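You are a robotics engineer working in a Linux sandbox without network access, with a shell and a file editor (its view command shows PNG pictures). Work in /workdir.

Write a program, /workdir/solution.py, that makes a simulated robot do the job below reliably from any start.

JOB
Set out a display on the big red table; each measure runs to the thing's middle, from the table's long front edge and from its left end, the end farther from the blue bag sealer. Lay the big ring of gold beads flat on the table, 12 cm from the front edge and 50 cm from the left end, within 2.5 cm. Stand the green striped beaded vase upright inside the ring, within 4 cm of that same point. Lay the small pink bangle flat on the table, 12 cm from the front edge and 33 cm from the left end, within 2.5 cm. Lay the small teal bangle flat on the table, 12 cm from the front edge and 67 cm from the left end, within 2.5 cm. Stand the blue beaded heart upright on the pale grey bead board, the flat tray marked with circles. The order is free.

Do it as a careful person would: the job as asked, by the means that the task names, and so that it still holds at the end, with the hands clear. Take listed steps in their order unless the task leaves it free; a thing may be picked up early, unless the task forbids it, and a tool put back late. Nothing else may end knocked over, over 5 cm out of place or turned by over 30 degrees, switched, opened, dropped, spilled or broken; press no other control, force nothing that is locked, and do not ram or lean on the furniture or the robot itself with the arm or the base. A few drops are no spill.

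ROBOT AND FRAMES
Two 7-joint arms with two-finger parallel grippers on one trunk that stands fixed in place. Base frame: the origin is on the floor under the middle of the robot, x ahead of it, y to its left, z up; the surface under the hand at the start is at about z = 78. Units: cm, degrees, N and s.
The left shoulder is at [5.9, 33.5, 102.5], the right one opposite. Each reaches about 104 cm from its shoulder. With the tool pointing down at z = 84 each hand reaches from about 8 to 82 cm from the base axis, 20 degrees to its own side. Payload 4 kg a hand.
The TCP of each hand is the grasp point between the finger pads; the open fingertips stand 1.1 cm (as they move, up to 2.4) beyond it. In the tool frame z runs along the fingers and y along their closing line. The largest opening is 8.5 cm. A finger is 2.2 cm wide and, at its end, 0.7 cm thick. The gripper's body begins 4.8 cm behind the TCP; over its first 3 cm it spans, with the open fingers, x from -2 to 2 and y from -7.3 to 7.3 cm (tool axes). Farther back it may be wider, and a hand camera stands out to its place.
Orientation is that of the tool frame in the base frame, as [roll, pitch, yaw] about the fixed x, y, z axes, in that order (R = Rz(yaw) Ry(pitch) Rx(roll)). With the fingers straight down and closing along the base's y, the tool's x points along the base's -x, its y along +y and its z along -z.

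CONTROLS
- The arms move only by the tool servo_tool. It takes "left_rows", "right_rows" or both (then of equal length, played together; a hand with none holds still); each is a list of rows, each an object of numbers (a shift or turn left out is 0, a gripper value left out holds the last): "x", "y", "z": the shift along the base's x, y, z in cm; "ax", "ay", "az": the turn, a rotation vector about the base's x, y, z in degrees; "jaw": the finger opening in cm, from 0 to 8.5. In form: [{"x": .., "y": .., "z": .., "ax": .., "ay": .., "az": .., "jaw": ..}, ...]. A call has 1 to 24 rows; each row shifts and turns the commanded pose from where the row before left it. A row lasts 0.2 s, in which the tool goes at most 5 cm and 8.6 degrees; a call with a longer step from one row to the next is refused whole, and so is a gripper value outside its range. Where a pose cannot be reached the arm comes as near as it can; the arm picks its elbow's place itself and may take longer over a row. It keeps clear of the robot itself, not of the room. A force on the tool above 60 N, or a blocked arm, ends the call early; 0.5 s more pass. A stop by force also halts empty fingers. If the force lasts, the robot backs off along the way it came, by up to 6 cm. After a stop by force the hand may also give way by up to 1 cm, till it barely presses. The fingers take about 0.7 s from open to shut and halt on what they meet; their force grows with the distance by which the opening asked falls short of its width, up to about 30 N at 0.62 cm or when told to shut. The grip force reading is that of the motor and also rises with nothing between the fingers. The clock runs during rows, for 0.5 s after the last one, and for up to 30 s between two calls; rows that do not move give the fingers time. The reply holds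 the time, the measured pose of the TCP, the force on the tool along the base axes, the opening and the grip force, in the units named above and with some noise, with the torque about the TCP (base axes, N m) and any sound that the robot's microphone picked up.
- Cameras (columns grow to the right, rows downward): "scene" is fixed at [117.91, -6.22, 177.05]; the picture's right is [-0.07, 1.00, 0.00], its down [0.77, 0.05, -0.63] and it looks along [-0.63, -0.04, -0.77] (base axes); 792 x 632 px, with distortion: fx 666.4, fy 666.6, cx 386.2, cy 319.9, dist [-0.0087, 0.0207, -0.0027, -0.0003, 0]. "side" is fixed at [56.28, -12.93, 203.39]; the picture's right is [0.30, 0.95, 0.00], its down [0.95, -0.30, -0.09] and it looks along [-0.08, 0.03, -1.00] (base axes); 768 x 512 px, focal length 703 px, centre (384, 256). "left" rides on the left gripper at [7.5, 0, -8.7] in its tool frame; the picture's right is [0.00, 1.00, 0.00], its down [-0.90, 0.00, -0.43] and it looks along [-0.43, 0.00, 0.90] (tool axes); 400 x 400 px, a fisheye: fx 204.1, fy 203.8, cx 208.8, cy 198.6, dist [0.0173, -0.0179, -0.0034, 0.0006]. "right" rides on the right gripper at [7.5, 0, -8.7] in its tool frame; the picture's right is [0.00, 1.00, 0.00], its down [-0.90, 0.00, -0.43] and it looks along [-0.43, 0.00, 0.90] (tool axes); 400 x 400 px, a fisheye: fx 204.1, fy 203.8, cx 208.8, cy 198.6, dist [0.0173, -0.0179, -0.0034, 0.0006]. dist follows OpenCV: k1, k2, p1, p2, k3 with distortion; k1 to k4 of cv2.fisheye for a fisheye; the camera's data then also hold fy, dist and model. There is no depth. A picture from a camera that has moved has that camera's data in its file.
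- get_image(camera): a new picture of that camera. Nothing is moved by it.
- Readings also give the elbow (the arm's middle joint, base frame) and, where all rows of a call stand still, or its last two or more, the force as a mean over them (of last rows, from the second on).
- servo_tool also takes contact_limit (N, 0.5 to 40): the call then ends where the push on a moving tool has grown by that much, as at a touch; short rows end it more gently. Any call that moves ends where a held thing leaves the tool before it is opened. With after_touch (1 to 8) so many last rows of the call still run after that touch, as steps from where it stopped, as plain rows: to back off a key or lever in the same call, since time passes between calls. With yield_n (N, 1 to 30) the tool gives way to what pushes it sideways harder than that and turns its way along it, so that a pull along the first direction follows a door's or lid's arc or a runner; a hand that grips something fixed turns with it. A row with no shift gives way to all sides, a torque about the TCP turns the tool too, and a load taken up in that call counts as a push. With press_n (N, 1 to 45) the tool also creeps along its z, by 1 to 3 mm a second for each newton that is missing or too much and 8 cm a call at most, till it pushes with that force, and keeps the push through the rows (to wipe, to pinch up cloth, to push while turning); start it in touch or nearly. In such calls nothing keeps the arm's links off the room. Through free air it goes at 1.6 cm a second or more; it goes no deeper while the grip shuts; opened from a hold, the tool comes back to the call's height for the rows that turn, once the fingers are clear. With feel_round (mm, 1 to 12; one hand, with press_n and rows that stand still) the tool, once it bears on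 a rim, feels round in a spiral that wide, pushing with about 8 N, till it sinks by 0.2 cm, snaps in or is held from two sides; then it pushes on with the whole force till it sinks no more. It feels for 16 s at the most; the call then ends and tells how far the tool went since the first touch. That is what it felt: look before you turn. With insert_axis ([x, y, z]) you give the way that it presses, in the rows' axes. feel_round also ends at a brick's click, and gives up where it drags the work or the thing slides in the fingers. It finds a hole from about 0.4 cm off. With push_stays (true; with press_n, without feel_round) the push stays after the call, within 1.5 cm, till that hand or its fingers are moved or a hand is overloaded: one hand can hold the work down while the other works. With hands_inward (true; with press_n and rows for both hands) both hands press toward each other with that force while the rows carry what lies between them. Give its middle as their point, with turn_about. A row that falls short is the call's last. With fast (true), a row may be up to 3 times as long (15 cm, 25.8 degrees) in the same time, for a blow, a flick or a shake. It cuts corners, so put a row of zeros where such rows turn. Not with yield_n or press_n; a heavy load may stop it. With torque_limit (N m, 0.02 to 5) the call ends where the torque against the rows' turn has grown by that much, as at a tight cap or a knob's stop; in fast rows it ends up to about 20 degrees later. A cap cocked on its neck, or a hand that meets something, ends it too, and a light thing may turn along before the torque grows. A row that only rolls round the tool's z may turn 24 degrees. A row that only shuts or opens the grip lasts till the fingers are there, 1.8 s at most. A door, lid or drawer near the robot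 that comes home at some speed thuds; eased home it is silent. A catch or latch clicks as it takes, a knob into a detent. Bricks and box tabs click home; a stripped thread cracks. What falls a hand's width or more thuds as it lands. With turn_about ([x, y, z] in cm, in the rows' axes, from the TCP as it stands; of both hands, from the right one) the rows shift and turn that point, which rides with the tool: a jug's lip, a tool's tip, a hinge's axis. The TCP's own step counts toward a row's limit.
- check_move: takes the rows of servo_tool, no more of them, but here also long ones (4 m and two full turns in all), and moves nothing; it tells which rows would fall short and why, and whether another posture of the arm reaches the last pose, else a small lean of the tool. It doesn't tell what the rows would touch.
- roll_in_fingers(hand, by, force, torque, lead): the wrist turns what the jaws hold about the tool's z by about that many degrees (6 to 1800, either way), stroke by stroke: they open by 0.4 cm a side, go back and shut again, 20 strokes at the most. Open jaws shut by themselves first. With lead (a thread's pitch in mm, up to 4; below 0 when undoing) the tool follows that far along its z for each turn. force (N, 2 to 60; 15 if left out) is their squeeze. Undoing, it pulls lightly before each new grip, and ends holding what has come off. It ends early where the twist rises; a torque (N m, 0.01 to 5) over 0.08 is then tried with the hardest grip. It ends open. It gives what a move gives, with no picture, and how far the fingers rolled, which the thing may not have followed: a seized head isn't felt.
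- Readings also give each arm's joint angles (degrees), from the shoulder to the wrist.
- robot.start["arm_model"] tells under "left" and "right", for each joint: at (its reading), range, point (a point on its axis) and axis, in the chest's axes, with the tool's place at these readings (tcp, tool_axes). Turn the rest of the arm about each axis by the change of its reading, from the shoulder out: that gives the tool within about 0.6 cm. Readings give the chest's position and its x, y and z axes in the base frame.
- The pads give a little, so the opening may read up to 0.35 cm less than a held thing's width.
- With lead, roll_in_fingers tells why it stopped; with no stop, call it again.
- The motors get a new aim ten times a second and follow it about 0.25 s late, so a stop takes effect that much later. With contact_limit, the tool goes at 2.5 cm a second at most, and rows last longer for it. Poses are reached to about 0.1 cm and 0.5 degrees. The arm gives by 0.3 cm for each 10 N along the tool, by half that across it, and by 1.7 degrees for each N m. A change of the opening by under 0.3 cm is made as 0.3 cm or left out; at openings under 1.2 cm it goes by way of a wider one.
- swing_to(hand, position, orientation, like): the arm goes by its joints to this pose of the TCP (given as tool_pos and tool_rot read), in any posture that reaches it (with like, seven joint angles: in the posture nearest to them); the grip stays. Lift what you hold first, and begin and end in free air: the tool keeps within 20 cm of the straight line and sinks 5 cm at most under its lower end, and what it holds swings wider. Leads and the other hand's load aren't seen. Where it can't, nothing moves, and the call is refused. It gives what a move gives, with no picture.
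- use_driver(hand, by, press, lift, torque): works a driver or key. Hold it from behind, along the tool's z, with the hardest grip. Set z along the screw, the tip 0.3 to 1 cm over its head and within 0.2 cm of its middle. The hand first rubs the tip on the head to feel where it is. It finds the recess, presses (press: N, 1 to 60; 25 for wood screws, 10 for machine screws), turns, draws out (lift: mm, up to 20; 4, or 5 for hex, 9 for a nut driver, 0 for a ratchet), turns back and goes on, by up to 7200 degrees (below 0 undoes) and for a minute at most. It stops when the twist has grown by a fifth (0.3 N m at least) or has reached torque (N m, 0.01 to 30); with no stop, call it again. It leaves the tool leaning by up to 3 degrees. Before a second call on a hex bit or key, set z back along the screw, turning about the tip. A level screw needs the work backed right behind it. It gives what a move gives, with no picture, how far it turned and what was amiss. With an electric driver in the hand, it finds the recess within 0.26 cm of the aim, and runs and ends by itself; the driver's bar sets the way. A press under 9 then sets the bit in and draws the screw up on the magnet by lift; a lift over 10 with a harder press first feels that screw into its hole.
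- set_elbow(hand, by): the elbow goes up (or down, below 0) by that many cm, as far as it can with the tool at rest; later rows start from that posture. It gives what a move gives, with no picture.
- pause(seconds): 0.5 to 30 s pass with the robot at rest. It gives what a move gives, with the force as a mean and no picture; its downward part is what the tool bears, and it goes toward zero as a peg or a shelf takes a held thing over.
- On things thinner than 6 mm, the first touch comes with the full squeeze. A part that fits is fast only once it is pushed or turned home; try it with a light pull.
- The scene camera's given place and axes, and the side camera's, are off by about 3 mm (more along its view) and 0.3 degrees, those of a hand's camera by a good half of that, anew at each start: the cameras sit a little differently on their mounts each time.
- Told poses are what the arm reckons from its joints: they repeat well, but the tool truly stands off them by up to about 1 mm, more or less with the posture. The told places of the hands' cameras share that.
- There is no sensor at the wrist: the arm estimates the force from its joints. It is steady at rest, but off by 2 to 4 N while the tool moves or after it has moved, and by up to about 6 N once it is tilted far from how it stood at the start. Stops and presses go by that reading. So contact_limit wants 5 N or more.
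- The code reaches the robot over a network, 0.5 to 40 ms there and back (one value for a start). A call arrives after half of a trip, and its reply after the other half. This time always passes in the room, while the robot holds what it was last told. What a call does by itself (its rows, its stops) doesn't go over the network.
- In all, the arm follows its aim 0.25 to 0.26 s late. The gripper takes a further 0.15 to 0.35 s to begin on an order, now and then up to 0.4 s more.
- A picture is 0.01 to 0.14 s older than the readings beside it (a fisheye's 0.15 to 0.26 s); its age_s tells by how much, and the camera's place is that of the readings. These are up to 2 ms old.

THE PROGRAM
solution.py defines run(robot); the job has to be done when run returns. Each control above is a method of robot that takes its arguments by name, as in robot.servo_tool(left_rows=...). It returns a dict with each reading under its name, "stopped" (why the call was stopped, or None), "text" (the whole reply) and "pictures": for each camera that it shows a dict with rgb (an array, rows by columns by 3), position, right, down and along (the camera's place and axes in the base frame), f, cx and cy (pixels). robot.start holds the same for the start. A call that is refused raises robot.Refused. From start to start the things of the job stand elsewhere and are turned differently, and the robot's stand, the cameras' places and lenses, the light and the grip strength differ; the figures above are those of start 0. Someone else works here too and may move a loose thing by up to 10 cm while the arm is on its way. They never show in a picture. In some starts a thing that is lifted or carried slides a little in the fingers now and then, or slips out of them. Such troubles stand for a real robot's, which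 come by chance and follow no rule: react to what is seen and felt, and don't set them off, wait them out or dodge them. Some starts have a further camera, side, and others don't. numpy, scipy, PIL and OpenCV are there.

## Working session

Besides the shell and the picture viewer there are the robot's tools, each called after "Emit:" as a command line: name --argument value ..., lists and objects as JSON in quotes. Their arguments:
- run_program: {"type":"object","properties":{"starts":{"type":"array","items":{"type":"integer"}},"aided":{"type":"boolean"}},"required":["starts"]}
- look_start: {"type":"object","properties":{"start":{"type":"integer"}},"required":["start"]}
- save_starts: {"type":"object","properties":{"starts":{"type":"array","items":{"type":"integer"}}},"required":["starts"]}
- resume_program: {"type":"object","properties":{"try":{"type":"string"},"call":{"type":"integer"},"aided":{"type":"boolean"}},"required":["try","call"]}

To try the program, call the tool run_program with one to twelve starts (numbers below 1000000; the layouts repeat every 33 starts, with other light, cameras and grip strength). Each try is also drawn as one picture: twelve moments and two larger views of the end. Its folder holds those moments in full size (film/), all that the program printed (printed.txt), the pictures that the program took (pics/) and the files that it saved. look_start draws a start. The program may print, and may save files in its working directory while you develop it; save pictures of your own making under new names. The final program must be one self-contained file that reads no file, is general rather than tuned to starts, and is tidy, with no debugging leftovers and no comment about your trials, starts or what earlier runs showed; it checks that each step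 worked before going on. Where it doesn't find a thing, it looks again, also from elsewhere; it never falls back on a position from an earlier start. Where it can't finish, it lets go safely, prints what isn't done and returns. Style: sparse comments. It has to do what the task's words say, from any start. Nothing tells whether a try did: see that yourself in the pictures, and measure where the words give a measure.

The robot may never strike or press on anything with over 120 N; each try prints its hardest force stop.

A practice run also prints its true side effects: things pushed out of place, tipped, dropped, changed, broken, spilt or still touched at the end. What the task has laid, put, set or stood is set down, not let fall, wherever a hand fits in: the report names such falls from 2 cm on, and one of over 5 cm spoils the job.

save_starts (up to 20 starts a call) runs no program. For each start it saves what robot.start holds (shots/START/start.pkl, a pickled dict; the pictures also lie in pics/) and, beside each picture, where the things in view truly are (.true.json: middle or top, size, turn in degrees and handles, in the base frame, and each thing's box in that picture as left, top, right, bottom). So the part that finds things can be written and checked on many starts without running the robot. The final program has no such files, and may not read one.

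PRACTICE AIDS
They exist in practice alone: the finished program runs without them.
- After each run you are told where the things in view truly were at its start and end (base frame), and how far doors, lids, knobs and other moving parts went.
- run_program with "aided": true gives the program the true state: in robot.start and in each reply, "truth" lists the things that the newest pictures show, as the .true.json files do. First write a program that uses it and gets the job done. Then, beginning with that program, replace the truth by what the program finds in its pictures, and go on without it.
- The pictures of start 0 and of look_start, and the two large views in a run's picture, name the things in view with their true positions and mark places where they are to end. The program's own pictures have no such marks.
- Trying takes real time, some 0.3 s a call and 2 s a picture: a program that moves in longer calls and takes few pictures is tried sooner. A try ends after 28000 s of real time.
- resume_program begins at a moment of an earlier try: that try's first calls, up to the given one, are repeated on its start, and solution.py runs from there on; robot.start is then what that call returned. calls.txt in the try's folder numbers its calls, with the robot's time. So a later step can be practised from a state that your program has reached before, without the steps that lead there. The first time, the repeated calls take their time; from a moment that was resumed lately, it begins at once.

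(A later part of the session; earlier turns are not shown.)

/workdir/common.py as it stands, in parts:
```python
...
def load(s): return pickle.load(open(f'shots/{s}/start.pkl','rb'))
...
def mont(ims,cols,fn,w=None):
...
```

```bash
cd /workdir; cat > solution.py <<'E'
import pickle, numpy as np
from scipy.spatial.transform import Rotation as Rot
np.set_printoptions(precision=2, suppress=True, linewidth=200)
Z = 78.0
SH = {'left': np.array([5.9, 33.5, 102.5]), 'right': np.array([5.9, -33.5, 102.5])}
def frame(h, t):
    h, t = np.radians([h, t])
    z = np.array([np.sin(t) * np.cos(h), np.sin(t) * np.sin(h), -np.cos(t)])
    x = np.array([np.cos(t) * np.cos(h), np.cos(t) * np.sin(h), np.sin(t)])
    return np.c_[x, np.cross(z, x), z]
def bearing(hand, p):
    return np.degrees(np.arctan2(p[1] - SH[hand][1], p[0] - SH[hand][0]))
def beyond(w): return 1.1 + 1.3 * np.sqrt(max(0, 1 - (w / 8.5) ** 2))
class B:
    def __init__(s, robot):
        s.r = robot; s.st = dict(robot.start); s.log = []
    def up(s, r, tag, hand):
        s.st.update(r)
        print(f"{tag:10s} t={s.st['clock']} {s.st[hand+'_tool_pos']} {s.st[hand+'_tool_rot']} F={s.st[hand+'_contact_force']} T={s.st[hand+'_ft_torque']} o={s.st[hand+'_opening']} g={s.st[hand+'_gripper_force']} q={s.st[hand+'_joint angles']} stop={r['stopped']}", [l for l in r['text'].split('\n') if not l.startswith(('left_', 'right_', 'clock', 'chest', 'left joints', 'right joints'))])
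        return r
    def pose(s, hand):
        return np.array(s.st[hand + '_tool_pos']), Rot.from_euler('xyz', s.st[hand + '_tool_rot'], degrees=True).as_matrix()
    def move(s, hand, way, jaw=None, step=4.0, tag='move', **kw):
        p, R = s.pose(hand); rows = []
        for p1, R1 in way:
            d = np.array(p1) - p; a = np.degrees(Rot.from_matrix(R1 @ R.T).as_rotvec())
            n = int(max(np.linalg.norm(d) / step, np.linalg.norm(a) / (2 * step)) + 1)
            rows += [dict(zip(('x', 'y', 'z', 'ax', 'ay', 'az'), map(float, np.r_[d, a] / n))) for _ in range(n)]
            p, R = np.array(p1), R1
        if jaw is not None: rows[0]['jaw'] = jaw
        for i in range(0, len(rows), 24):
            r = s.up(s.r.servo_tool(**{hand + '_rows': rows[i:i + 24]}, **kw), tag, hand)
            if r['stopped']: break
        print('      err', s.pose(hand)[0] - p, np.degrees(Rot.from_matrix(s.pose(hand)[1] @ R.T).as_rotvec()))
        return r
    def jaw(s, hand, w):
        return s.up(s.r.servo_tool(**{hand + '_rows': [{'jaw': w}, {}]}), 'jaw', hand)
    def swing(s, hand, p, R, like):
        return s.up(s.r.swing_to(hand=hand, position=[float(v) for v in p], orientation=Rot.from_matrix(R).as_euler('xyz', degrees=True).tolist(), like=[float(v) for v in like]), 'swing', hand)
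    def pic(s, cam, tag):
        r = s.r.get_image(camera=cam)
        s.st['truth'] = r['truth']
        s.log.append(dict(tag=tag, cam=cam, pic=r['pictures'][cam], truth=r['truth'], st={k: v for k, v in s.st.items() if k not in ('pictures', 'truth')}))
        pickle.dump(s.log, open('log.pkl', 'wb'))
        print('   pic', tag, [(t['name'][-6:], t['centre'], t['yaw'], t['tilt']) for t in r['truth'] if t['name'][-4:] in ('ring', 'vase', 'ngle', 'eart')])
    def find(s, name, near=None):
        c = [t for t in s.st['truth'] if t['name'] == name]
        if near is not None: c.sort(key=lambda t: np.linalg.norm(np.array(t.get('centre', t.get('top')))[:2] - near[:2]))
        return c[0]
def need_tilt(hand, p, D=70.5):
    for t in range(0, 60, 1):
        if np.linalg.norm(p - 31 * frame(bearing(hand, p), t)[:, 2] - SH[hand]) < D: return t
    return 60
def hoop(b, hand, name, c, goal, rad, thick, side):
    U = np.array([0, 0, 1.])
    def grasp(c, t=None):
        h = bearing(hand, c); R = frame(h, 0); g = c + side * rad * R[:, 1]
        t = need_tilt(hand, g + U) if t is None else t
        R = frame(h, t)
        tip = g + U * (-thick / 2 + 0.15 + 1.1 * np.sin(np.radians(t)))
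        tip = tip - 1.1 * np.sin(np.radians(t)) * frame(h, 0)[:, 0] * 1.0
        return tip - beyond(thick) * R[:, 2], R, t
    g, R, t = grasp(c)
    b.move(hand, [(g + 20 * U - 5 * frame(bearing(hand, c), 0)[:, 0], R)], jaw=8.5); b.pic(hand, name + ' high')
    b.move(hand, [(g + 7 * U, R)], jaw=thick + 2.2); b.pic(hand, name + ' hover')
    c = np.array(b.find(name, c)['centre']); g, R, t = grasp(c); print('tilt', t, g)
    b.move(hand, [(g + 3 * U, R)]); b.move(hand, [(g, R)], step=1, contact_limit=8); b.pic(hand, name + ' at')
    b.jaw(hand, 0)
    b.move(hand, [(g + 3 * U, R)], step=1.5); b.pic(hand, name + ' held')
    g2, R2, _ = grasp(np.r_[goal, Z + thick / 2], t)
    b.move(hand, [(g2 + 3 * U, R2)], step=2.5); b.pic(hand, name + ' held2')
    b.move(hand, [(g2, R2)], step=1, contact_limit=6)
    b.jaw(hand, thick + 2)
    b.move(hand, [(g2 + 10 * U, R2)], step=2); b.pic(hand, name + ' done')
    b.move(hand, [(g2 + 20 * U, R2)])
def run(robot):
    b = B(robot); U = np.array([0, 0, 1.]); T0 = list(b.st['truth'])
    e = b.find('threading table front edge')['top']; x0, y0 = e[0] - 12.5, e[1] + 65
    bang = sorted([np.array(t['centre']) for t in T0 if t['name'] == 'bead bangle'], key=lambda c: -c[1])
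    ring = np.array(b.find('bead ring')['centre']); vase = np.array(b.find('striped beaded vase')['centre']); heart = b.find('beaded heart'); board = np.array(b.find('bead board')['top'])
    for hand, sg in (('right', -1), ('left', 1)):
        p, R = b.pose(hand)
        b.move(hand, [(np.r_[p[:2], 119], R)])
        home = np.array([46, 30 * sg, 119.])
        b.swing(hand, home, frame(0, 10), [0, 10, 0, 70, 0, 90, 0]); b.pic(hand, 'survey')
    b.move('left', [((45, 45, 110), frame(0, 10))]); b.pic('left', 'corner')
    b.move('right', [((48, -15, 118), frame(0, 10))])
    hoop(b, 'right', 'bead ring', ring, (x0 + 12, y0 - 50), 6.0, 2.0, 1)
    b.move('right', [((40, -18, 105), frame(10, 0))])
    hoop(b, 'left', 'bead bangle', bang[0], (x0 + 12, y0 - 33), 3.4, 1.2, -1)
    b.move('left', [((42, 30, 108), frame(0, 10))])
    hoop(b, 'right', 'bead bangle', bang[1], (x0 + 12, y0 - 67), 3.4, 1.2, -1)
    b.move('right', [((40, -18, 118), frame(10, 10))])
    hand = 'left'
    c = np.array(heart['centre']); goal = board + (-1.5, 3, 0); goal[2] = 85.8
    t = max(need_tilt(hand, goal + U * 3), 0)
    def hgrasp(heart):
        c = np.array(heart['centre']); a = bearing(hand, c); h = a + (heart['yaw'] - a + 90) % 180 - 90
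        R = frame(h, t); return np.r_[c[:2], 85.0] - 0.9 * R[:, 2], R
    g, R = hgrasp(heart)
    b.move(hand, [(np.r_[c[:2], 108], frame(bearing(hand, c), 5))], jaw=8.5); b.pic(hand, 'heart high')
    b.move(hand, [(g + 14 * U, R)]); b.pic(hand, 'heart mid')
    b.move(hand, [(g + 7 * U, R)]); b.pic(hand, 'heart hover')
    g, R = hgrasp(b.find('beaded heart')); print('tilt', t)
    b.move(hand, [(g + 7 * U, R)]); b.move(hand, [(g, R)], step=1, contact_limit=6); b.pic(hand, 'heart at')
    b.jaw(hand, 0); b.pic(hand, 'heart grip')
    b.move(hand, [(g + 3 * U, R)], step=1); b.pic(hand, 'heart held')
    R2 = frame(bearing(hand, goal), t); g2 = np.r_[goal[:2], 85.5] - 0.9 * R2[:, 2]
    m = np.array([x0 + 16, goal[1] + 12, g2[2] + 3])
    b.move(hand, [(np.r_[x0 + 12, y0 - 30, g2[2] + 3], frame(bearing(hand, m) / 2, t)), (m, R2), (g2 + 3 * U, R2)], step=2.5); b.pic(hand, 'heart held2'); b.pic('scene', 'heart held2')
    b.move(hand, [(g2 - 0.2 * U, R2)], step=0.7, contact_limit=6); b.pic(hand, 'heart down')
    b.jaw(hand, 8.5); b.pic(hand, 'heart open')
    b.move(hand, [(g2 - 8 * R2[:, 2], R2)], step=1.5); b.pic(hand, 'heart done')
    b.move(hand, [(g2 - 20 * R2[:, 2], R2), ((40, 42, 112), frame(0, 10))])
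    hand = 'right'
    b.move(hand, [((min(vase[0] - 4, 46), vase[1] + 3, 121), frame(bearing(hand, vase), 15))], jaw=8.5); b.pic(hand, 'vase top')
    def vgrasp(c):
        return np.r_[c[:2], 103.4], frame(bearing(hand, c) + 55, 90)
    g, R = vgrasp(vase); W = g - 44 * R[:, 2]
    b.swing(hand, g - 13 * R[:, 2] + 16 * U, R, [bearing(hand, W), 30, 0, 110, 88, -90, -12]); b.pic(hand, 'vase high')
    b.move(hand, [(g - 13 * R[:, 2], R)]); b.pic(hand, 'vase pre')
    g, R = vgrasp(np.array(b.find('striped beaded vase')['centre']))
    b.move(hand, [(g - 7 * R[:, 2], R)]); b.pic(hand, 'vase near')
    b.move(hand, [(g, R)], step=1, contact_limit=6); b.pic(hand, 'vase at')
    b.jaw(hand, 0); b.pic(hand, 'vase grip')
    b.move(hand, [(g + 3.5 * U, R)], step=1); b.pic(hand, 'vase held')
    g2, R2 = vgrasp(np.array([x0 + 12, y0 - 50]))
    way = [vgrasp(g + (g2 - g) * f) for f in np.linspace(0, 1, 6)[1:]]
    b.move(hand, [(p + 3.5 * U, R) for p, R in way], step=2.5); b.pic(hand, 'vase held2'); b.pic('scene', 'vase held2'); b.pic('left', 'vase held2')
    b.move(hand, [(g2 - 0.3 * U, R2)], step=0.7, contact_limit=6)
    b.jaw(hand, 8.5); b.pic(hand, 'vase open')
    b.move(hand, [(g2 - 13 * R2[:, 2], R2)], step=1.5); b.pic(hand, 'vase done')
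    b.pic('scene', 'end')
E
```

```text
(no output)
```

Emit:
run_program --starts '[3]' --aided true

```text
start 3: the program ran to its end; ended at 148 s after 112 calls; force stops 0; side effects: none; picture: runs/004_start3/film.png
truly, at the start (base frame, cm): bead ring middle [57.2, -19.0, 79.0], turned 53.0 degrees; threading table front edge top [52.5, -14.0, 78.0], turned -90.0 degrees; striped beaded vase middle [56.3, -59.7, 93.4], turned 175.0 degrees; bead bangle middle [82.8, -5.0, 79.1], turned -90.0 degrees; bead bangle middle [83.3, -15.0, 79.1], turned -90.0 degrees; beaded heart middle [58.8, 37.2, 83.4], turned 23.0 degrees; bead board top [82.8, -10.0, 78.5], turned -90.0 degrees; beaded duck middle [75.7, 16.5, 81.7], turned -110.0 degrees
truly, at the end (base frame, cm): bead ring middle [51.8, 0.8, 79.0], turned 77.0 degrees; threading table front edge top [52.5, -14.0, 78.0], turned -90.0 degrees; striped beaded vase middle [52.2, 0.9, 93.4], turned -121.0 degrees; bead bangle middle [51.0, 18.4, 78.6], turned -110.0 degrees; bead bangle middle [51.5, -16.1, 78.6], turned -91.0 degrees; beaded heart middle [81.3, -7.0, 83.9], turned -28.0 degrees; bead board top [82.7, -10.0, 78.5], turned -90.0 degrees; jar lid middle [79.8, -33.5, 87.4], turned -90.0 degrees; bead board middle [82.7, -10.0, 78.6], turned -90.0 degrees; screw-top jar middle [79.8, -33.5, 82.9], turned -90.0 degrees; thread spool middle [79.8, 9.0, 80.2], turned -90.0 degrees; beaded pen pot middle [84.8, -27.0, 82.3], turned -90.0 degrees; bag sealer time dial middle [72.1, -43.5, 83.2], turned to 0.0 degrees (shut 0.0, open 180.0); beaded duck middle [75.7, 16.5, 81.7], turned -110.0 degrees
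truly, parts that move: bag sealer time dial turns from 0 (shut) to 180 (open) degrees: 0 at the start, 0 to 0 on the way, 0 at the end; bead spinner power switch turns from -28 (shut) to 28 (open) degrees: -28 at the start, -28 to -28 on the way, -28 at the end; bead gauge power switch turns from -28 (shut) to 28 (open) degrees: -28 at the start, -28 to -28 on the way, -28 at the end; counting scale tare button slides from 0 (shut) to 2 (open) mm: -0 at the start, -0 to -0 on the way, -0 at the end; bag sealer power switch turns from -28 (shut) to 28 (open) degrees: -28 at the start, -28 to -28 on the way, -28 at the end; bag sealer arm turns from -13 (shut) to 0 (open) degrees: -13 at the start, -13 to -13 on the way, -13 at the end
 -23.5] F=[-0.1, -3.3, -1.4] T=[-0.49, 0.31, -0.45] o=6.99 g=21.5 q=[-17.5, 49.8, -33.8, 100.6, 101.2, -67.2, -36.5] stop=None []
      err [ 0.08  0.07 -0.02] [ 0.16  0.37 -0.21]
   pic vase held2 [('d ring', [51.8, 0.8, 79.0], 77.0, 0), ('d vase', [52.0, 1.1, 96.8], -121.0, 0), ('bangle', [51.0, 18.4, 78.6], -110.0, 0), ('bangle', [51.5, -16.1, 78.6], -91.0, 0), (' heart', [81.3, -7.0, 83.9], -28.0, 0)]
   pic vase held2 [('d ring', [51.8, 0.8, 79.0], 77.0, 0), ('d vase', [52.0, 1.1, 96.8], -121.0, 0), ('bangle', [51.0, 18.4, 78.6], -110.0, 0), ('bangle', [51.5, -16.1, 78.6], -91.0, 0), (' heart', [81.3, -7.0, 83.9], -28.0, 0)]
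   pic vase held2 [('d ring', [51.8, 0.8, 79.0], 77.0, 0), ('d vase', [52.0, 1.1, 96.8], -121.0, 0), ('bangle', [51.0, 18.4, 78.6], -110.0, 0), ('bangle', [51.5, -16.1, 78.6], -91.0, 0), (' heart', [81.3, -7.0, 83.9], -28.0, 0)]
move       t=144.0 [52.05, 1.0, 103.47] [-7.2, -90.0, -80.8] F=[0.3, -2.7, -0.2] T=[-0.38, 0.36, -0.32] o=6.99 g=22.5 q=[-17.4, 54.0, -33.6, 100.6, 102.5, -66.1, -32.6] stop=stopped in row 6 (right hand): the force on the tool changed by as much as was asked; the commanded pose now lies on the row's line, as far along as the tool got ["stopped in row 6 (right hand): the force on the tool changed by as much as was asked; the commanded pose now lies on the row's line, as far along as the tool got"]
      err [0.05 0.   0.37] [0.   0.   0.19]
jaw        t=145.3 [52.05, 1.01, 103.47] [169.6, -90.0, 102.3] F=[0.2, -3.4, 4.1] T=[-0.46, 0.4, -0.37] o=8.52 g=0.1 q=[-17.3, 54.0, -33.6, 100.6, 102.5, -66.1, -32.6] stop=None []
   pic vase open [('d ring', [51.8, 0.8, 79.0], 77.0, 0), ('d vase', [52.2, 0.9, 93.4], -121.0, 0), ('bangle', [51.0, 18.4, 78.6], -110.0, 0), ('bangle', [51.5, -16.1, 78.6], -91.0, 0), (' heart', [81.3, -7.0, 83.9], -28.0, 0)]
move       t=148.4 [52.45, -11.84, 103.27] [-2.3, -90.0, -85.7] F=[0.0, -2.5, 3.4] T=[-0.27, 0.25, -0.4] o=8.52 g=0.1 q=[-29.2, 53.5, -28.2, 97.9, 113.7, -79.0, -37.0] stop=None []
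      err [ 0.04  0.15 -0.13] [0.   0.   0.19]
   pic vase done [('d ring', [51.8, 0.8, 79.0], 77.0, 0), ('d vase', [52.2, 0.9, 93.4], -121.0, 0), ('bangle', [51.0, 18.4, 78.6], -110.0, 0), ('bangle', [51.5, -16.1, 78.6], -91.0, 0), (' heart', [81.3, -7.0, 83.9], -28.0, 0)]
   pic end [('d ring', [51.8, 0.8, 79.0], 77.0, 0), ('d vase', [52.2, 0.9, 93.4], -121.0, 0), ('bangle', [51.0, 18.4, 78.6], -110.0, 0), ('bangle', [51.5, -16.1, 78.6], -91.0, 0), (' heart', [81.3, -7.0, 83.9], -28.0, 0)]
```

```bash
cd /workdir; ls runs/004_start3; sed -e "s/stop=None \[\]//" -e "s/the force on the tool changed.*/FORCE/" runs/004_start3/printed.txt | grep -v '^      err' | awk '{ if ($1=="pic") print substr($0,1,22); else print }' | cut -c1-230; python3 - <<'E'
import sys; sys.path.insert(0,'/workdir')
from common import *
L=pickle.load(open('/workdir/runs/004_start3/log.pkl','rb'))
ims=[]
for e in L:
    if e['cam'] in('left','right'):
        im=e['pic']['rgb'].copy(); cv2.putText(im,e['tag'],(5,20),0,.6,(255,255,0),2); ims.append(im)
print(len(ims))
mont(ims[:25],5,'/workdir/v/a.png'); mont(ims[25:],5,'/workdir/v/b.png')
for e in L:
    if 'heart' in e['tag']: print(e['tag'],[(t['centre'],t['yaw'],t['tilt']) for t in e['truth'] if t['name']=='beaded heart'])
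E
```

```text
calls.txt
film
film.png
log.pkl
pics
printed.txt
solution.py
move       t=1.0 [40.86, -21.16, 119.0] [179.9, 0.1, 179.9] F=[-0.6, 0.1, -0.4] T=[0.06, 0.0, -0.1] o=8.52 g=0.1 q=[-27.5, 17.2, -67.1, 69.9, 16.2, 102.6, 144.9] 
swing      t=9.2 [45.98, -29.96, 118.94] [179.9, -9.9, -0.1] F=[-0.5, -0.4, -0.5] T=[0.26, -0.11, -0.02] o=8.52 g=0.0 q=[-1.7, 5.4, -7.5, 75.5, 1.8, 89.3, -5.7] 
   pic survey [('d rin
move       t=10.5 [43.48, 14.81, 118.98] [180.0, 0.1, 180.0] F=[-0.6, 1.1, -0.4] T=[0.0, 0.07, -0.16] o=8.52 g=0.1 q=[2.0, 18.5, -38.0, 61.5, 11.7, 103.3, 144.3] 
swing      t=18.7 [45.96, 29.96, 119.01] [-179.8, -10.0, -0.3] F=[0.4, 0.7, -0.4] T=[0.0, 0.07, -0.11] o=8.52 g=0.0 q=[-1.2, 5.3, -6.9, 75.4, 1.7, 89.4, -5.3] 
   pic survey [('d rin
move       t=21.0 [45.13, 45.02, 110.1] [179.7, -10.1, 0.4] F=[-0.9, 0.5, 0.0] T=[0.01, -0.13, -0.06] o=8.52 g=0.0 q=[-16.6, 6.2, 3.8, 90.6, -4.2, 73.8, 20.8] 
   pic corner [('d rin
move       t=22.3 [48.02, -14.94, 117.94] [179.7, -9.9, -0.1] F=[-0.4, 0.2, -0.5] T=[-0.02, -0.08, 0.03] o=8.52 g=0.1 q=[15.8, 14.5, -15.0, 66.6, 8.8, 90.9, -29.3] 
move       t=24.0 [53.99, -26.27, 100.51] [-179.3, 0.1, 15.9] F=[-0.3, 0.4, 0.9] T=[0.0, -0.03, 0.19] o=8.52 g=0.2 q=[-1.0, 26.8, -13.3, 80.0, 5.5, 74.1, 3.5] 
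   pic bead ring high 
move       t=25.9 [58.83, -24.74, 87.58] [179.8, -0.1, 15.9] F=[-0.7, -0.1, 0.5] T=[0.13, -0.15, -0.04] o=4.16 g=0.0 q=[2.4, 40.0, -11.1, 82.1, 8.5, 58.6, 0.5] 
   pic bead ring hover
tilt 0 [ 58.83 -24.77  80.51]
move       t=26.8 [58.83, -24.8, 83.5] [179.8, -0.1, 15.9] F=[0.3, 0.2, 0.0] T=[0.15, 0.06, 0.0] o=4.16 g=0.1 q=[2.7, 43.2, -10.5, 84.6, 9.1, 53.0, 0.0] 
move       t=28.5 [58.82, -24.82, 80.5] [179.8, -0.2, 15.4] F=[0.4, -0.4, 1.2] T=[0.17, 0.13, -0.01] o=4.16 g=0.1 q=[3.1, 45.6, -9.8, 86.1, 9.5, 48.9, -0.8] 
   pic bead ring at [(
jaw        t=30.1 [58.81, -24.83, 80.45] [-179.9, 0.1, 15.4] F=[-0.4, 0.4, 1.4] T=[0.08, -0.07, -0.08] o=1.96 g=22.0 q=[2.8, 45.9, -10.0, 85.7, 9.3, 49.4, -0.5] 
move       t=31.2 [58.89, -24.73, 83.59] [-179.9, -0.1, 15.9] F=[1.4, 0.0, -0.4] T=[0.12, 0.16, -0.06] o=1.96 g=21.7 q=[2.6, 43.2, -10.5, 84.3, 8.8, 53.3, 0.3] 
   pic bead ring held 
move       t=33.5 [55.53, -3.75, 83.47] [179.9, 0.1, 36.4] F=[0.5, -0.1, 1.1] T=[0.08, 0.05, 0.01] o=1.96 g=21.4 q=[23.1, 48.3, -14.2, 74.3, 12.4, 58.9, -2.7] 
   pic bead ring held2
move       t=35.2 [55.59, -3.79, 80.49] [180.0, 0.1, 37.0] F=[0.3, 0.4, 0.9] T=[0.07, 0.09, 0.03] o=1.96 g=22.1 q=[23.2, 50.7, -13.8, 75.7, 13.0, 55.3, -2.6] 
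jaw        t=36.5 [55.59, -3.79, 80.49] [180.0, 0.0, 37.0] F=[0.4, 0.4, 1.5] T=[0.08, 0.09, 0.03] o=4.04 g=0.0 q=[23.2, 50.7, -13.8, 75.6, 13.0, 55.3, -2.6] 
move       t=38.2 [55.57, -3.78, 90.62] [180.0, 0.0, 36.9] F=[-0.8, 0.9, -0.1] T=[-0.04, -0.06, -0.02] o=4.04 g=0.1 q=[22.9, 43.7, -14.9, 69.3, 11.1, 68.3, -1.0] 
   pic bead ring done 
move       t=39.4 [55.62, -3.85, 100.41] [180.0, 0.0, 37.0] F=[-0.2, 1.4, 0.1] T=[-0.12, 0.0, 0.05] o=4.04 g=0.0 q=[23.3, 39.8, -15.3, 58.0, 9.8, 83.3, 0.6] 
move       t=41.1 [40.02, -18.08, 105.02] [-179.8, -0.5, 9.9] F=[-0.1, -0.4, 1.4] T=[0.08, 0.02, 0.02] o=4.04 g=0.1 q=[14.2, 9.3, -11.0, 95.8, 1.8, 74.6, -15.6] 
move       t=45.2 [78.24, 1.18, 101.27] [179.9, -31.0, -26.4] F=[1.4, 1.8, 1.0] T=[-0.11, 0.31, -0.2] o=8.52 g=0.1 q=[20.3, 49.2, -7.4, 45.2, 5.0, 54.9, 1.1] 
   pic bead bangle hig
move       t=47.3 [82.69, -1.21, 88.14] [-179.8, -31.1, -27.0] F=[0.3, 2.5, 0.3] T=[-0.15, -0.01, -0.13] o=3.41 g=0.1 q=[21.4, 63.0, -6.5, 40.3, 5.3, 45.8, 1.6] 
   pic bead bangle hov
tilt 31 [82.72 -1.16 81.26]
move       t=48.0 [82.89, -1.23, 84.72] [-179.7, -31.3, -26.6] F=[0.6, 2.2, 3.6] T=[-0.18, 0.42, -0.37] o=3.41 g=0.2 q=[21.5, 65.1, -6.1, 42.2, 5.4, 41.6, 1.0] 
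move       t=49.9 [82.67, -1.07, 81.1] [179.7, -30.9, -26.3] F=[1.5, 1.2, 3.5] T=[0.01, 0.21, -0.08] o=3.45 g=0.4 q=[21.2, 67.2, -6.2, 43.9, 5.3, 38.2, 1.1] 
   pic bead bangle at 
jaw        t=51.4 [82.64, -1.13, 81.23] [179.9, -30.6, -26.4] F=[-0.5, 2.3, 5.7] T=[-0.15, 0.22, -0.19] o=1.2 g=22.0 q=[21.4, 67.3, -6.1, 43.4, 5.3, 38.9, 1.1] 
move       t=52.5 [82.67, -1.08, 83.92] [179.9, -30.7, -27.0] F=[1.0, 1.7, -0.2] T=[-0.01, 0.16, -0.32] o=1.2 g=21.7 q=[21.1, 65.5, -6.6, 42.4, 5.2, 41.7, 1.9] 
   pic bead bangle hel
move       t=56.3 [51.33, 21.71, 83.79] [-179.9, -31.2, -18.5] F=[0.6, 0.9, 0.6] T=[-0.01, 0.05, -0.11] o=1.2 g=22.2 q=[7.6, 28.0, -4.9, 131.4, 7.5, -10.4, -0.6] 
   pic bead bangle hel
move       t=58.0 [51.34, 21.83, 80.68] [-179.9, -31.1, -18.6] F=[0.2, 2.0, 1.2] T=[-0.15, 0.09, -0.24] o=1.2 g=21.5 q=[8.8, 33.4, -3.2, 132.5, 7.0, -16.8, 0.3] 
jaw        t=59.3 [51.33, 21.83, 80.68] [-179.9, -31.1, -18.6] F=[0.0, 2.0, 0.4] T=[-0.18, 0.11, -0.25] o=3.24 g=0.2 q=[8.8, 33.4, -3.2, 132.5, 7.0, -16.8, 0.3] 
move       t=61.0 [51.4, 21.82, 90.78] [-179.9, -31.2, -18.6] F=[1.8, 0.8, 0.4] T=[-0.07, 0.27, -0.25] o=3.24 g=0.0 q=[0.5, 17.8, -13.2, 126.6, 8.0, 5.1, -1.1] 
   pic bead bangle don
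move       t=62.2 [51.33, 21.73, 100.81] [179.9, -30.8, -18.4] F=[1.2, 0.2, -0.2] T=[0.01, 0.04, -0.22] o=3.24 g=0.0 q=[-9.8, 7.3, -23.5, 115.8, -0.2, 26.9, 5.8] 
move       t=63.5 [42.06, 30.05, 107.91] [179.8, -10.0, 0.0] F=[-0.4, 0.5, -1.0] T=[0.08, -0.1, -0.14] o=3.24 g=0.0 q=[-13.0, 0.5, -18.1, 100.8, 1.0, 68.7, -5.4] 
move       t=66.0 [76.65, -13.1, 101.37] [179.8, -17.6, 13.1] F=[-0.7, 0.9, -0.4] T=[0.02, -0.18, 0.03] o=8.52 g=0.0 q=[14.2, 51.3, -6.8, 35.4, 7.0, 76.1, -5.2] 
   pic bead bangle hig
move       t=67.8 [81.36, -11.97, 88.23] [-179.9, -18.0, 13.5] F=[-1.0, 0.2, -0.2] T=[0.05, -0.12, -0.02] o=3.41 g=0.0 q=[14.2, 63.3, -6.2, 33.8, 7.0, 65.1, -4.5] 
   pic bead bangle hov
tilt 18 [ 81.47 -12.04  81.26]
move       t=68.6 [81.72, -11.99, 84.68] [180.0, -18.6, 13.5] F=[-0.9, 0.0, 1.7] T=[0.25, -0.09, -0.14] o=3.45 g=0.2 q=[14.0, 64.8, -6.0, 37.3, 7.1, 59.6, -4.8] 
move       t=70.4 [81.39, -12.06, 81.03] [-179.9, -17.5, 13.5] F=[-0.9, -0.5, 3.5] T=[0.05, -0.02, 0.01] o=3.45 g=0.2 q=[14.0, 67.0, -5.9, 38.8, 7.0, 56.9, -4.9] 
   pic bead bangle at 
jaw        t=72.0 [81.4, -12.02, 81.13] [-179.9, -17.7, 13.5] F=[0.0, 0.9, 3.7] T=[-0.13, -0.13, -0.03] o=1.2 g=22.0 q=[14.0, 66.8, -5.8, 39.1, 7.1, 56.6, -4.9] 
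move       t=73.2 [81.34, -12.13, 83.9] [-179.9, -17.5, 13.4] F=[0.4, -1.0, -1.4] T=[0.19, -0.07, 0.15] o=1.2 g=21.8 q=[14.0, 65.4, -5.9, 37.2, 6.8, 60.2, -4.7] 
   pic bead bangle hel
move       t=76.4 [49.77, -13.15, 83.93] [179.9, -18.6, 20.5] F=[0.0, 0.9, -0.5] T=[-0.03, 0.14, -0.08] o=1.2 g=21.8 q=[22.6, 29.3, -3.6, 116.4, 12.5, 16.2, -16.4] 
   pic bead bangle hel
move       t=78.4 [49.79, -13.25, 80.69] [-179.9, -17.8, 21.0] F=[-0.7, 0.1, -0.6] T=[0.04, 0.02, 0.06] o=1.2 g=22.1 q=[22.9, 33.6, -2.8, 117.2, 13.1, 11.8, -16.4] 
jaw        t=79.7 [49.76, -13.21, 80.68] [-179.9, -17.8, 21.0] F=[-1.2, 0.8, -0.6] T=[0.01, -0.05, -0.06] o=3.16 g=0.1 q=[22.8, 33.6, -2.8, 117.2, 13.1, 11.8, -16.4] 
move       t=81.4 [49.73, -13.19, 90.76] [-179.9, -18.0, 20.4] F=[-0.2, -0.1, -0.3] T=[0.17, -0.04, -0.03] o=3.16 g=0.1 q=[18.8, 22.0, -8.3, 111.1, 9.5, 29.5, -13.1] 
   pic bead bangle don
move       t=82.6 [49.76, -13.2, 100.78] [179.6, -18.2, 21.1] F=[0.0, 0.1, -0.6] T=[0.11, -0.12, -0.06] o=3.16 g=0.1 q=[16.9, 14.1, -10.5, 100.9, 6.3, 47.3, -9.1] 
move       t=84.3 [40.05, -18.02, 117.97] [-179.6, -10.0, 10.2] F=[0.6, 0.9, -0.9] T=[0.02, 0.06, 0.12] o=3.16 g=0.0 q=[16.2, 1.3, -9.5, 81.6, 2.5, 87.4, -15.3] 
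move       t=85.8 [58.86, 37.22, 107.99] [179.8, -4.9, 4.0] F=[-0.8, 0.4, -0.4] T=[-0.22, 0.04, -0.05] o=8.52 g=0.0 q=[-12.3, 27.6, -13.2, 65.0, 6.2, 83.1, -3.7] 
   pic heart high [('d
move       t=87.4 [58.32, 36.98, 99.81] [179.7, -32.1, 23.1] F=[0.2, 1.6, 0.2] T=[-0.18, 0.08, -0.2] o=8.52 g=0.1 q=[5.4, 14.8, 2.5, 108.1, 25.9, 30.1, -45.5] 
   pic heart mid [('d 
move       t=88.3 [58.34, 36.98, 92.74] [-179.7, -32.0, 23.2] F=[0.3, 1.3, 0.9] T=[-0.21, 0.15, -0.3] o=8.52 g=0.0 q=[11.7, 21.7, 10.2, 114.5, 34.3, 18.1, -56.8] 
   pic heart hover [('
tilt 32
move       t=89.0 [58.4, 37.07, 92.78] [-179.7, -32.0, 22.7] F=[0.1, 1.8, 0.2] T=[-0.15, 0.06, -0.31] o=8.52 g=0.0 q=[10.8, 21.6, 9.6, 114.5, 34.1, 18.0, -55.8] 
move       t=92.4 [58.34, 37.0, 85.7] [179.8, -32.1, 23.0] F=[-0.7, 0.6, -0.1] T=[-0.01, -0.12, -0.34] o=8.52 g=0.1 q=[20.6, 31.2, 23.6, 119.7, 37.8, 2.3, -63.5] 
   pic heart at [('d r
jaw        t=94.4 [58.34, 37.01, 85.72] [179.8, -32.1, 23.0] F=[-0.4, 1.2, 0.2] T=[-0.08, -0.08, -0.35] o=5.36 g=21.7 q=[20.6, 31.2, 23.6, 119.7, 37.7, 2.4, -63.5] 
   pic heart grip [('d
move       t=95.9 [58.42, 37.01, 88.78] [179.8, -32.2, 23.0] F=[0.8, 0.9, -1.5] T=[0.01, 0.15, -0.29] o=5.36 g=21.7 q=[16.3, 26.5, 17.4, 117.8, 36.9, 9.1, -60.7] 
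   pic heart held [('d
move       t=101.4 [74.64, -3.87, 89.14] [-180.0, -32.0, -28.1] F=[0.5, 1.5, -0.6] T=[-0.13, -0.03, -0.25] o=5.36 g=21.5 q=[15.3, 55.3, -29.9, 62.3, 39.4, 38.2, -23.8] 
move       t=102.6 [80.9, -6.84, 89.19] [-180.0, -31.9, -28.1] F=[1.6, 0.9, 0.3] T=[-0.02, 0.29, -0.25] o=5.36 g=22.0 q=[19.6, 66.4, -32.2, 36.8, 36.7, 50.5, -13.3] 
   pic heart held2 [('
   pic heart held2 [('
move       t=104.5 [80.9, -6.77, 86.24] [179.9, -32.1, -28.0] F=[0.1, 1.3, 2.9] T=[-0.08, 0.16, -0.02] o=5.36 g=21.7 q=[19.3, 67.6, -31.0, 39.6, 37.1, 46.4, -14.7] 
   pic heart down [('d
jaw        t=106.0 [80.85, -6.76, 86.01] [-179.9, -31.6, -28.1] F=[0.3, 0.8, 0.8] T=[-0.03, 0.04, -0.13] o=8.52 g=0.2 q=[19.5, 68.0, -31.1, 38.8, 37.0, 47.2, -14.4] 
   pic heart open [('d
move       t=107.7 [77.16, -4.78, 93.08] [-179.9, -32.3, -28.5] F=[1.7, 3.0, 0.7] T=[-0.17, 0.11, -0.44] o=8.52 g=0.1 q=[16.0, 57.2, -32.9, 51.3, 37.6, 46.7, -17.9] 
   pic heart done [('d
move       t=111.8 [40.03, 42.08, 112.06] [179.8, -10.0, 0.1] F=[0.7, 1.5, -0.6] T=[-0.09, 0.26, -0.06] o=8.52 g=0.1 q=[-47.5, -1.2, -28.5, 94.7, -4.0, 76.9, 19.4] 
move       t=115.1 [46.12, -56.61, 120.98] [179.8, -14.9, -27.7] F=[0.2, 1.7, -0.8] T=[-0.15, 0.05, 0.01] o=8.52 g=0.0 q=[-16.0, 10.9, 20.2, 66.5, -5.5, 88.4, 7.1] 
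   pic vase top [('d r
swing      t=125.7 [44.86, -65.69, 119.38] [168.6, -89.8, 38.7] F=[-1.6, -1.7, -1.7] T=[0.24, -0.08, -0.21] o=8.52 g=0.1 q=[-83.1, 33.4, -10.2, 92.7, 101.7, -96.3, -54.2] 
   pic vase high [('d 
move       t=127.8 [44.72, -65.71, 103.5] [-154.6, -90.0, 2.4] F=[-1.3, -2.4, -1.7] T=[0.15, -0.1, -0.17] o=8.52 g=0.0 q=[-82.6, 49.7, -9.4, 98.5, 105.8, -91.8, -32.8] 
   pic vase pre [('d r
move       t=128.8 [50.12, -62.96, 103.4] [28.9, -89.8, 178.7] F=[-3.6, -2.0, -2.1] T=[0.17, -0.21, -0.31] o=8.52 g=0.1 q=[-77.0, 49.4, -11.7, 100.8, 100.4, -86.2, -31.2] 
   pic vase near [('d 
move       t=132.1 [56.24, -59.66, 103.41] [33.6, -89.8, 174.0] F=[-1.7, -3.1, -1.8] T=[0.1, -0.33, -0.08] o=8.52 g=0.0 q=[-70.3, 49.4, -14.3, 101.6, 94.0, -80.1, -29.9] 
   pic vase at [('d ri
jaw        t=134.1 [56.24, -59.68, 103.42] [-50.6, -89.8, -101.9] F=[-2.3, -3.4, -2.8] T=[0.16, -0.47, -0.15] o=6.99 g=22.1 q=[-70.3, 49.4, -14.3, 101.7, 94.0, -80.1, -30.3] 
   pic vase grip [('d 
move       t=135.5 [56.24, -59.72, 106.83] [131.0, -89.7, 76.5] F=[-1.9, -2.7, -6.3] T=[0.27, -0.15, -0.28] o=6.99 g=21.6 q=[-70.5, 45.0, -14.5, 101.2, 94.1, -80.1, -34.5] 
   pic vase held [('d 
move       t=140.8 [52.21, -1.3, 106.87] [-60.0, -89.6, -30.6] F=[1.0, -3.4, -0.1] T=[-0.57, 0.34, -0.25] o=6.99 g=22.3 q=[-20.5, 48.9, -33.4, 103.0, 100.7, -67.8, -35.0] 
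move       t=141.6 [52.08, 1.07, 106.88] [-64.9, -89.6, -23.5] F=[-0.1, -3.3, -1.4] T=[-0.49, 0.31, -0.45] o=6.99 g=21.5 q=[-17.5, 49.8, -33.8, 100.6, 101.2, -67.2, -36.5] 
   pic vase held2 [('d
   pic vase held2 [('d
   pic vase held2 [('d
move       t=144.0 [52.05, 1.0, 103.47] [-7.2, -90.0, -80.8] F=[0.3, -2.7, -0.2] T=[-0.38, 0.36, -0.32] o=6.99 g=22.5 q=[-17.4, 54.0, -33.6, 100.6, 102.5, -66.1, -32.6] stop=stopped in row 6 (right hand): FORCE
jaw        t=145.3 [52.05, 1.01, 103.47] [169.6, -90.0, 102.3] F=[0.2, -3.4, 4.1] T=[-0.46, 0.4, -0.37] o=8.52 g=0.1 q=[-17.3, 54.0, -33.6, 100.6, 102.5, -66.1, -32.6] 
   pic vase open [('d 
move       t=148.4 [52.45, -11.84, 103.27] [-2.3, -90.0, -85.7] F=[0.0, -2.5, 3.4] T=[-0.27, 0.25, -0.4] o=8.52 g=0.1 q=[-29.2, 53.5, -28.2, 97.9, 113.7, -79.0, -37.0] 
   pic vase done [('d 
   pic end [('d ring',
42
heart high [([58.8, 37.2, 83.4], 23.0, 0)]
heart mid [([58.8, 37.2, 83.4], 23.0, 0)]
heart hover [([58.8, 37.2, 83.4], 23.0, 0)]
heart at [([58.8, 37.2, 83.4], 23.0, 0)]
heart grip [([58.8, 37.2, 83.4], 23.0, 0)]
heart held [([58.9, 37.2, 86.5], 23.0, 0)]
heart held2 [([81.3, -7.1, 86.9], -28.0, 0)]
heart held2 [([81.3, -7.1, 86.9], -28.0, 0)]
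heart down [([81.3, -7.0, 83.9], -28.0, 0)]
heart open [([81.3, -7.0, 83.9], -28.0, 0)]
heart done [([81.3, -7.0, 83.9], -28.0, 0)]
```

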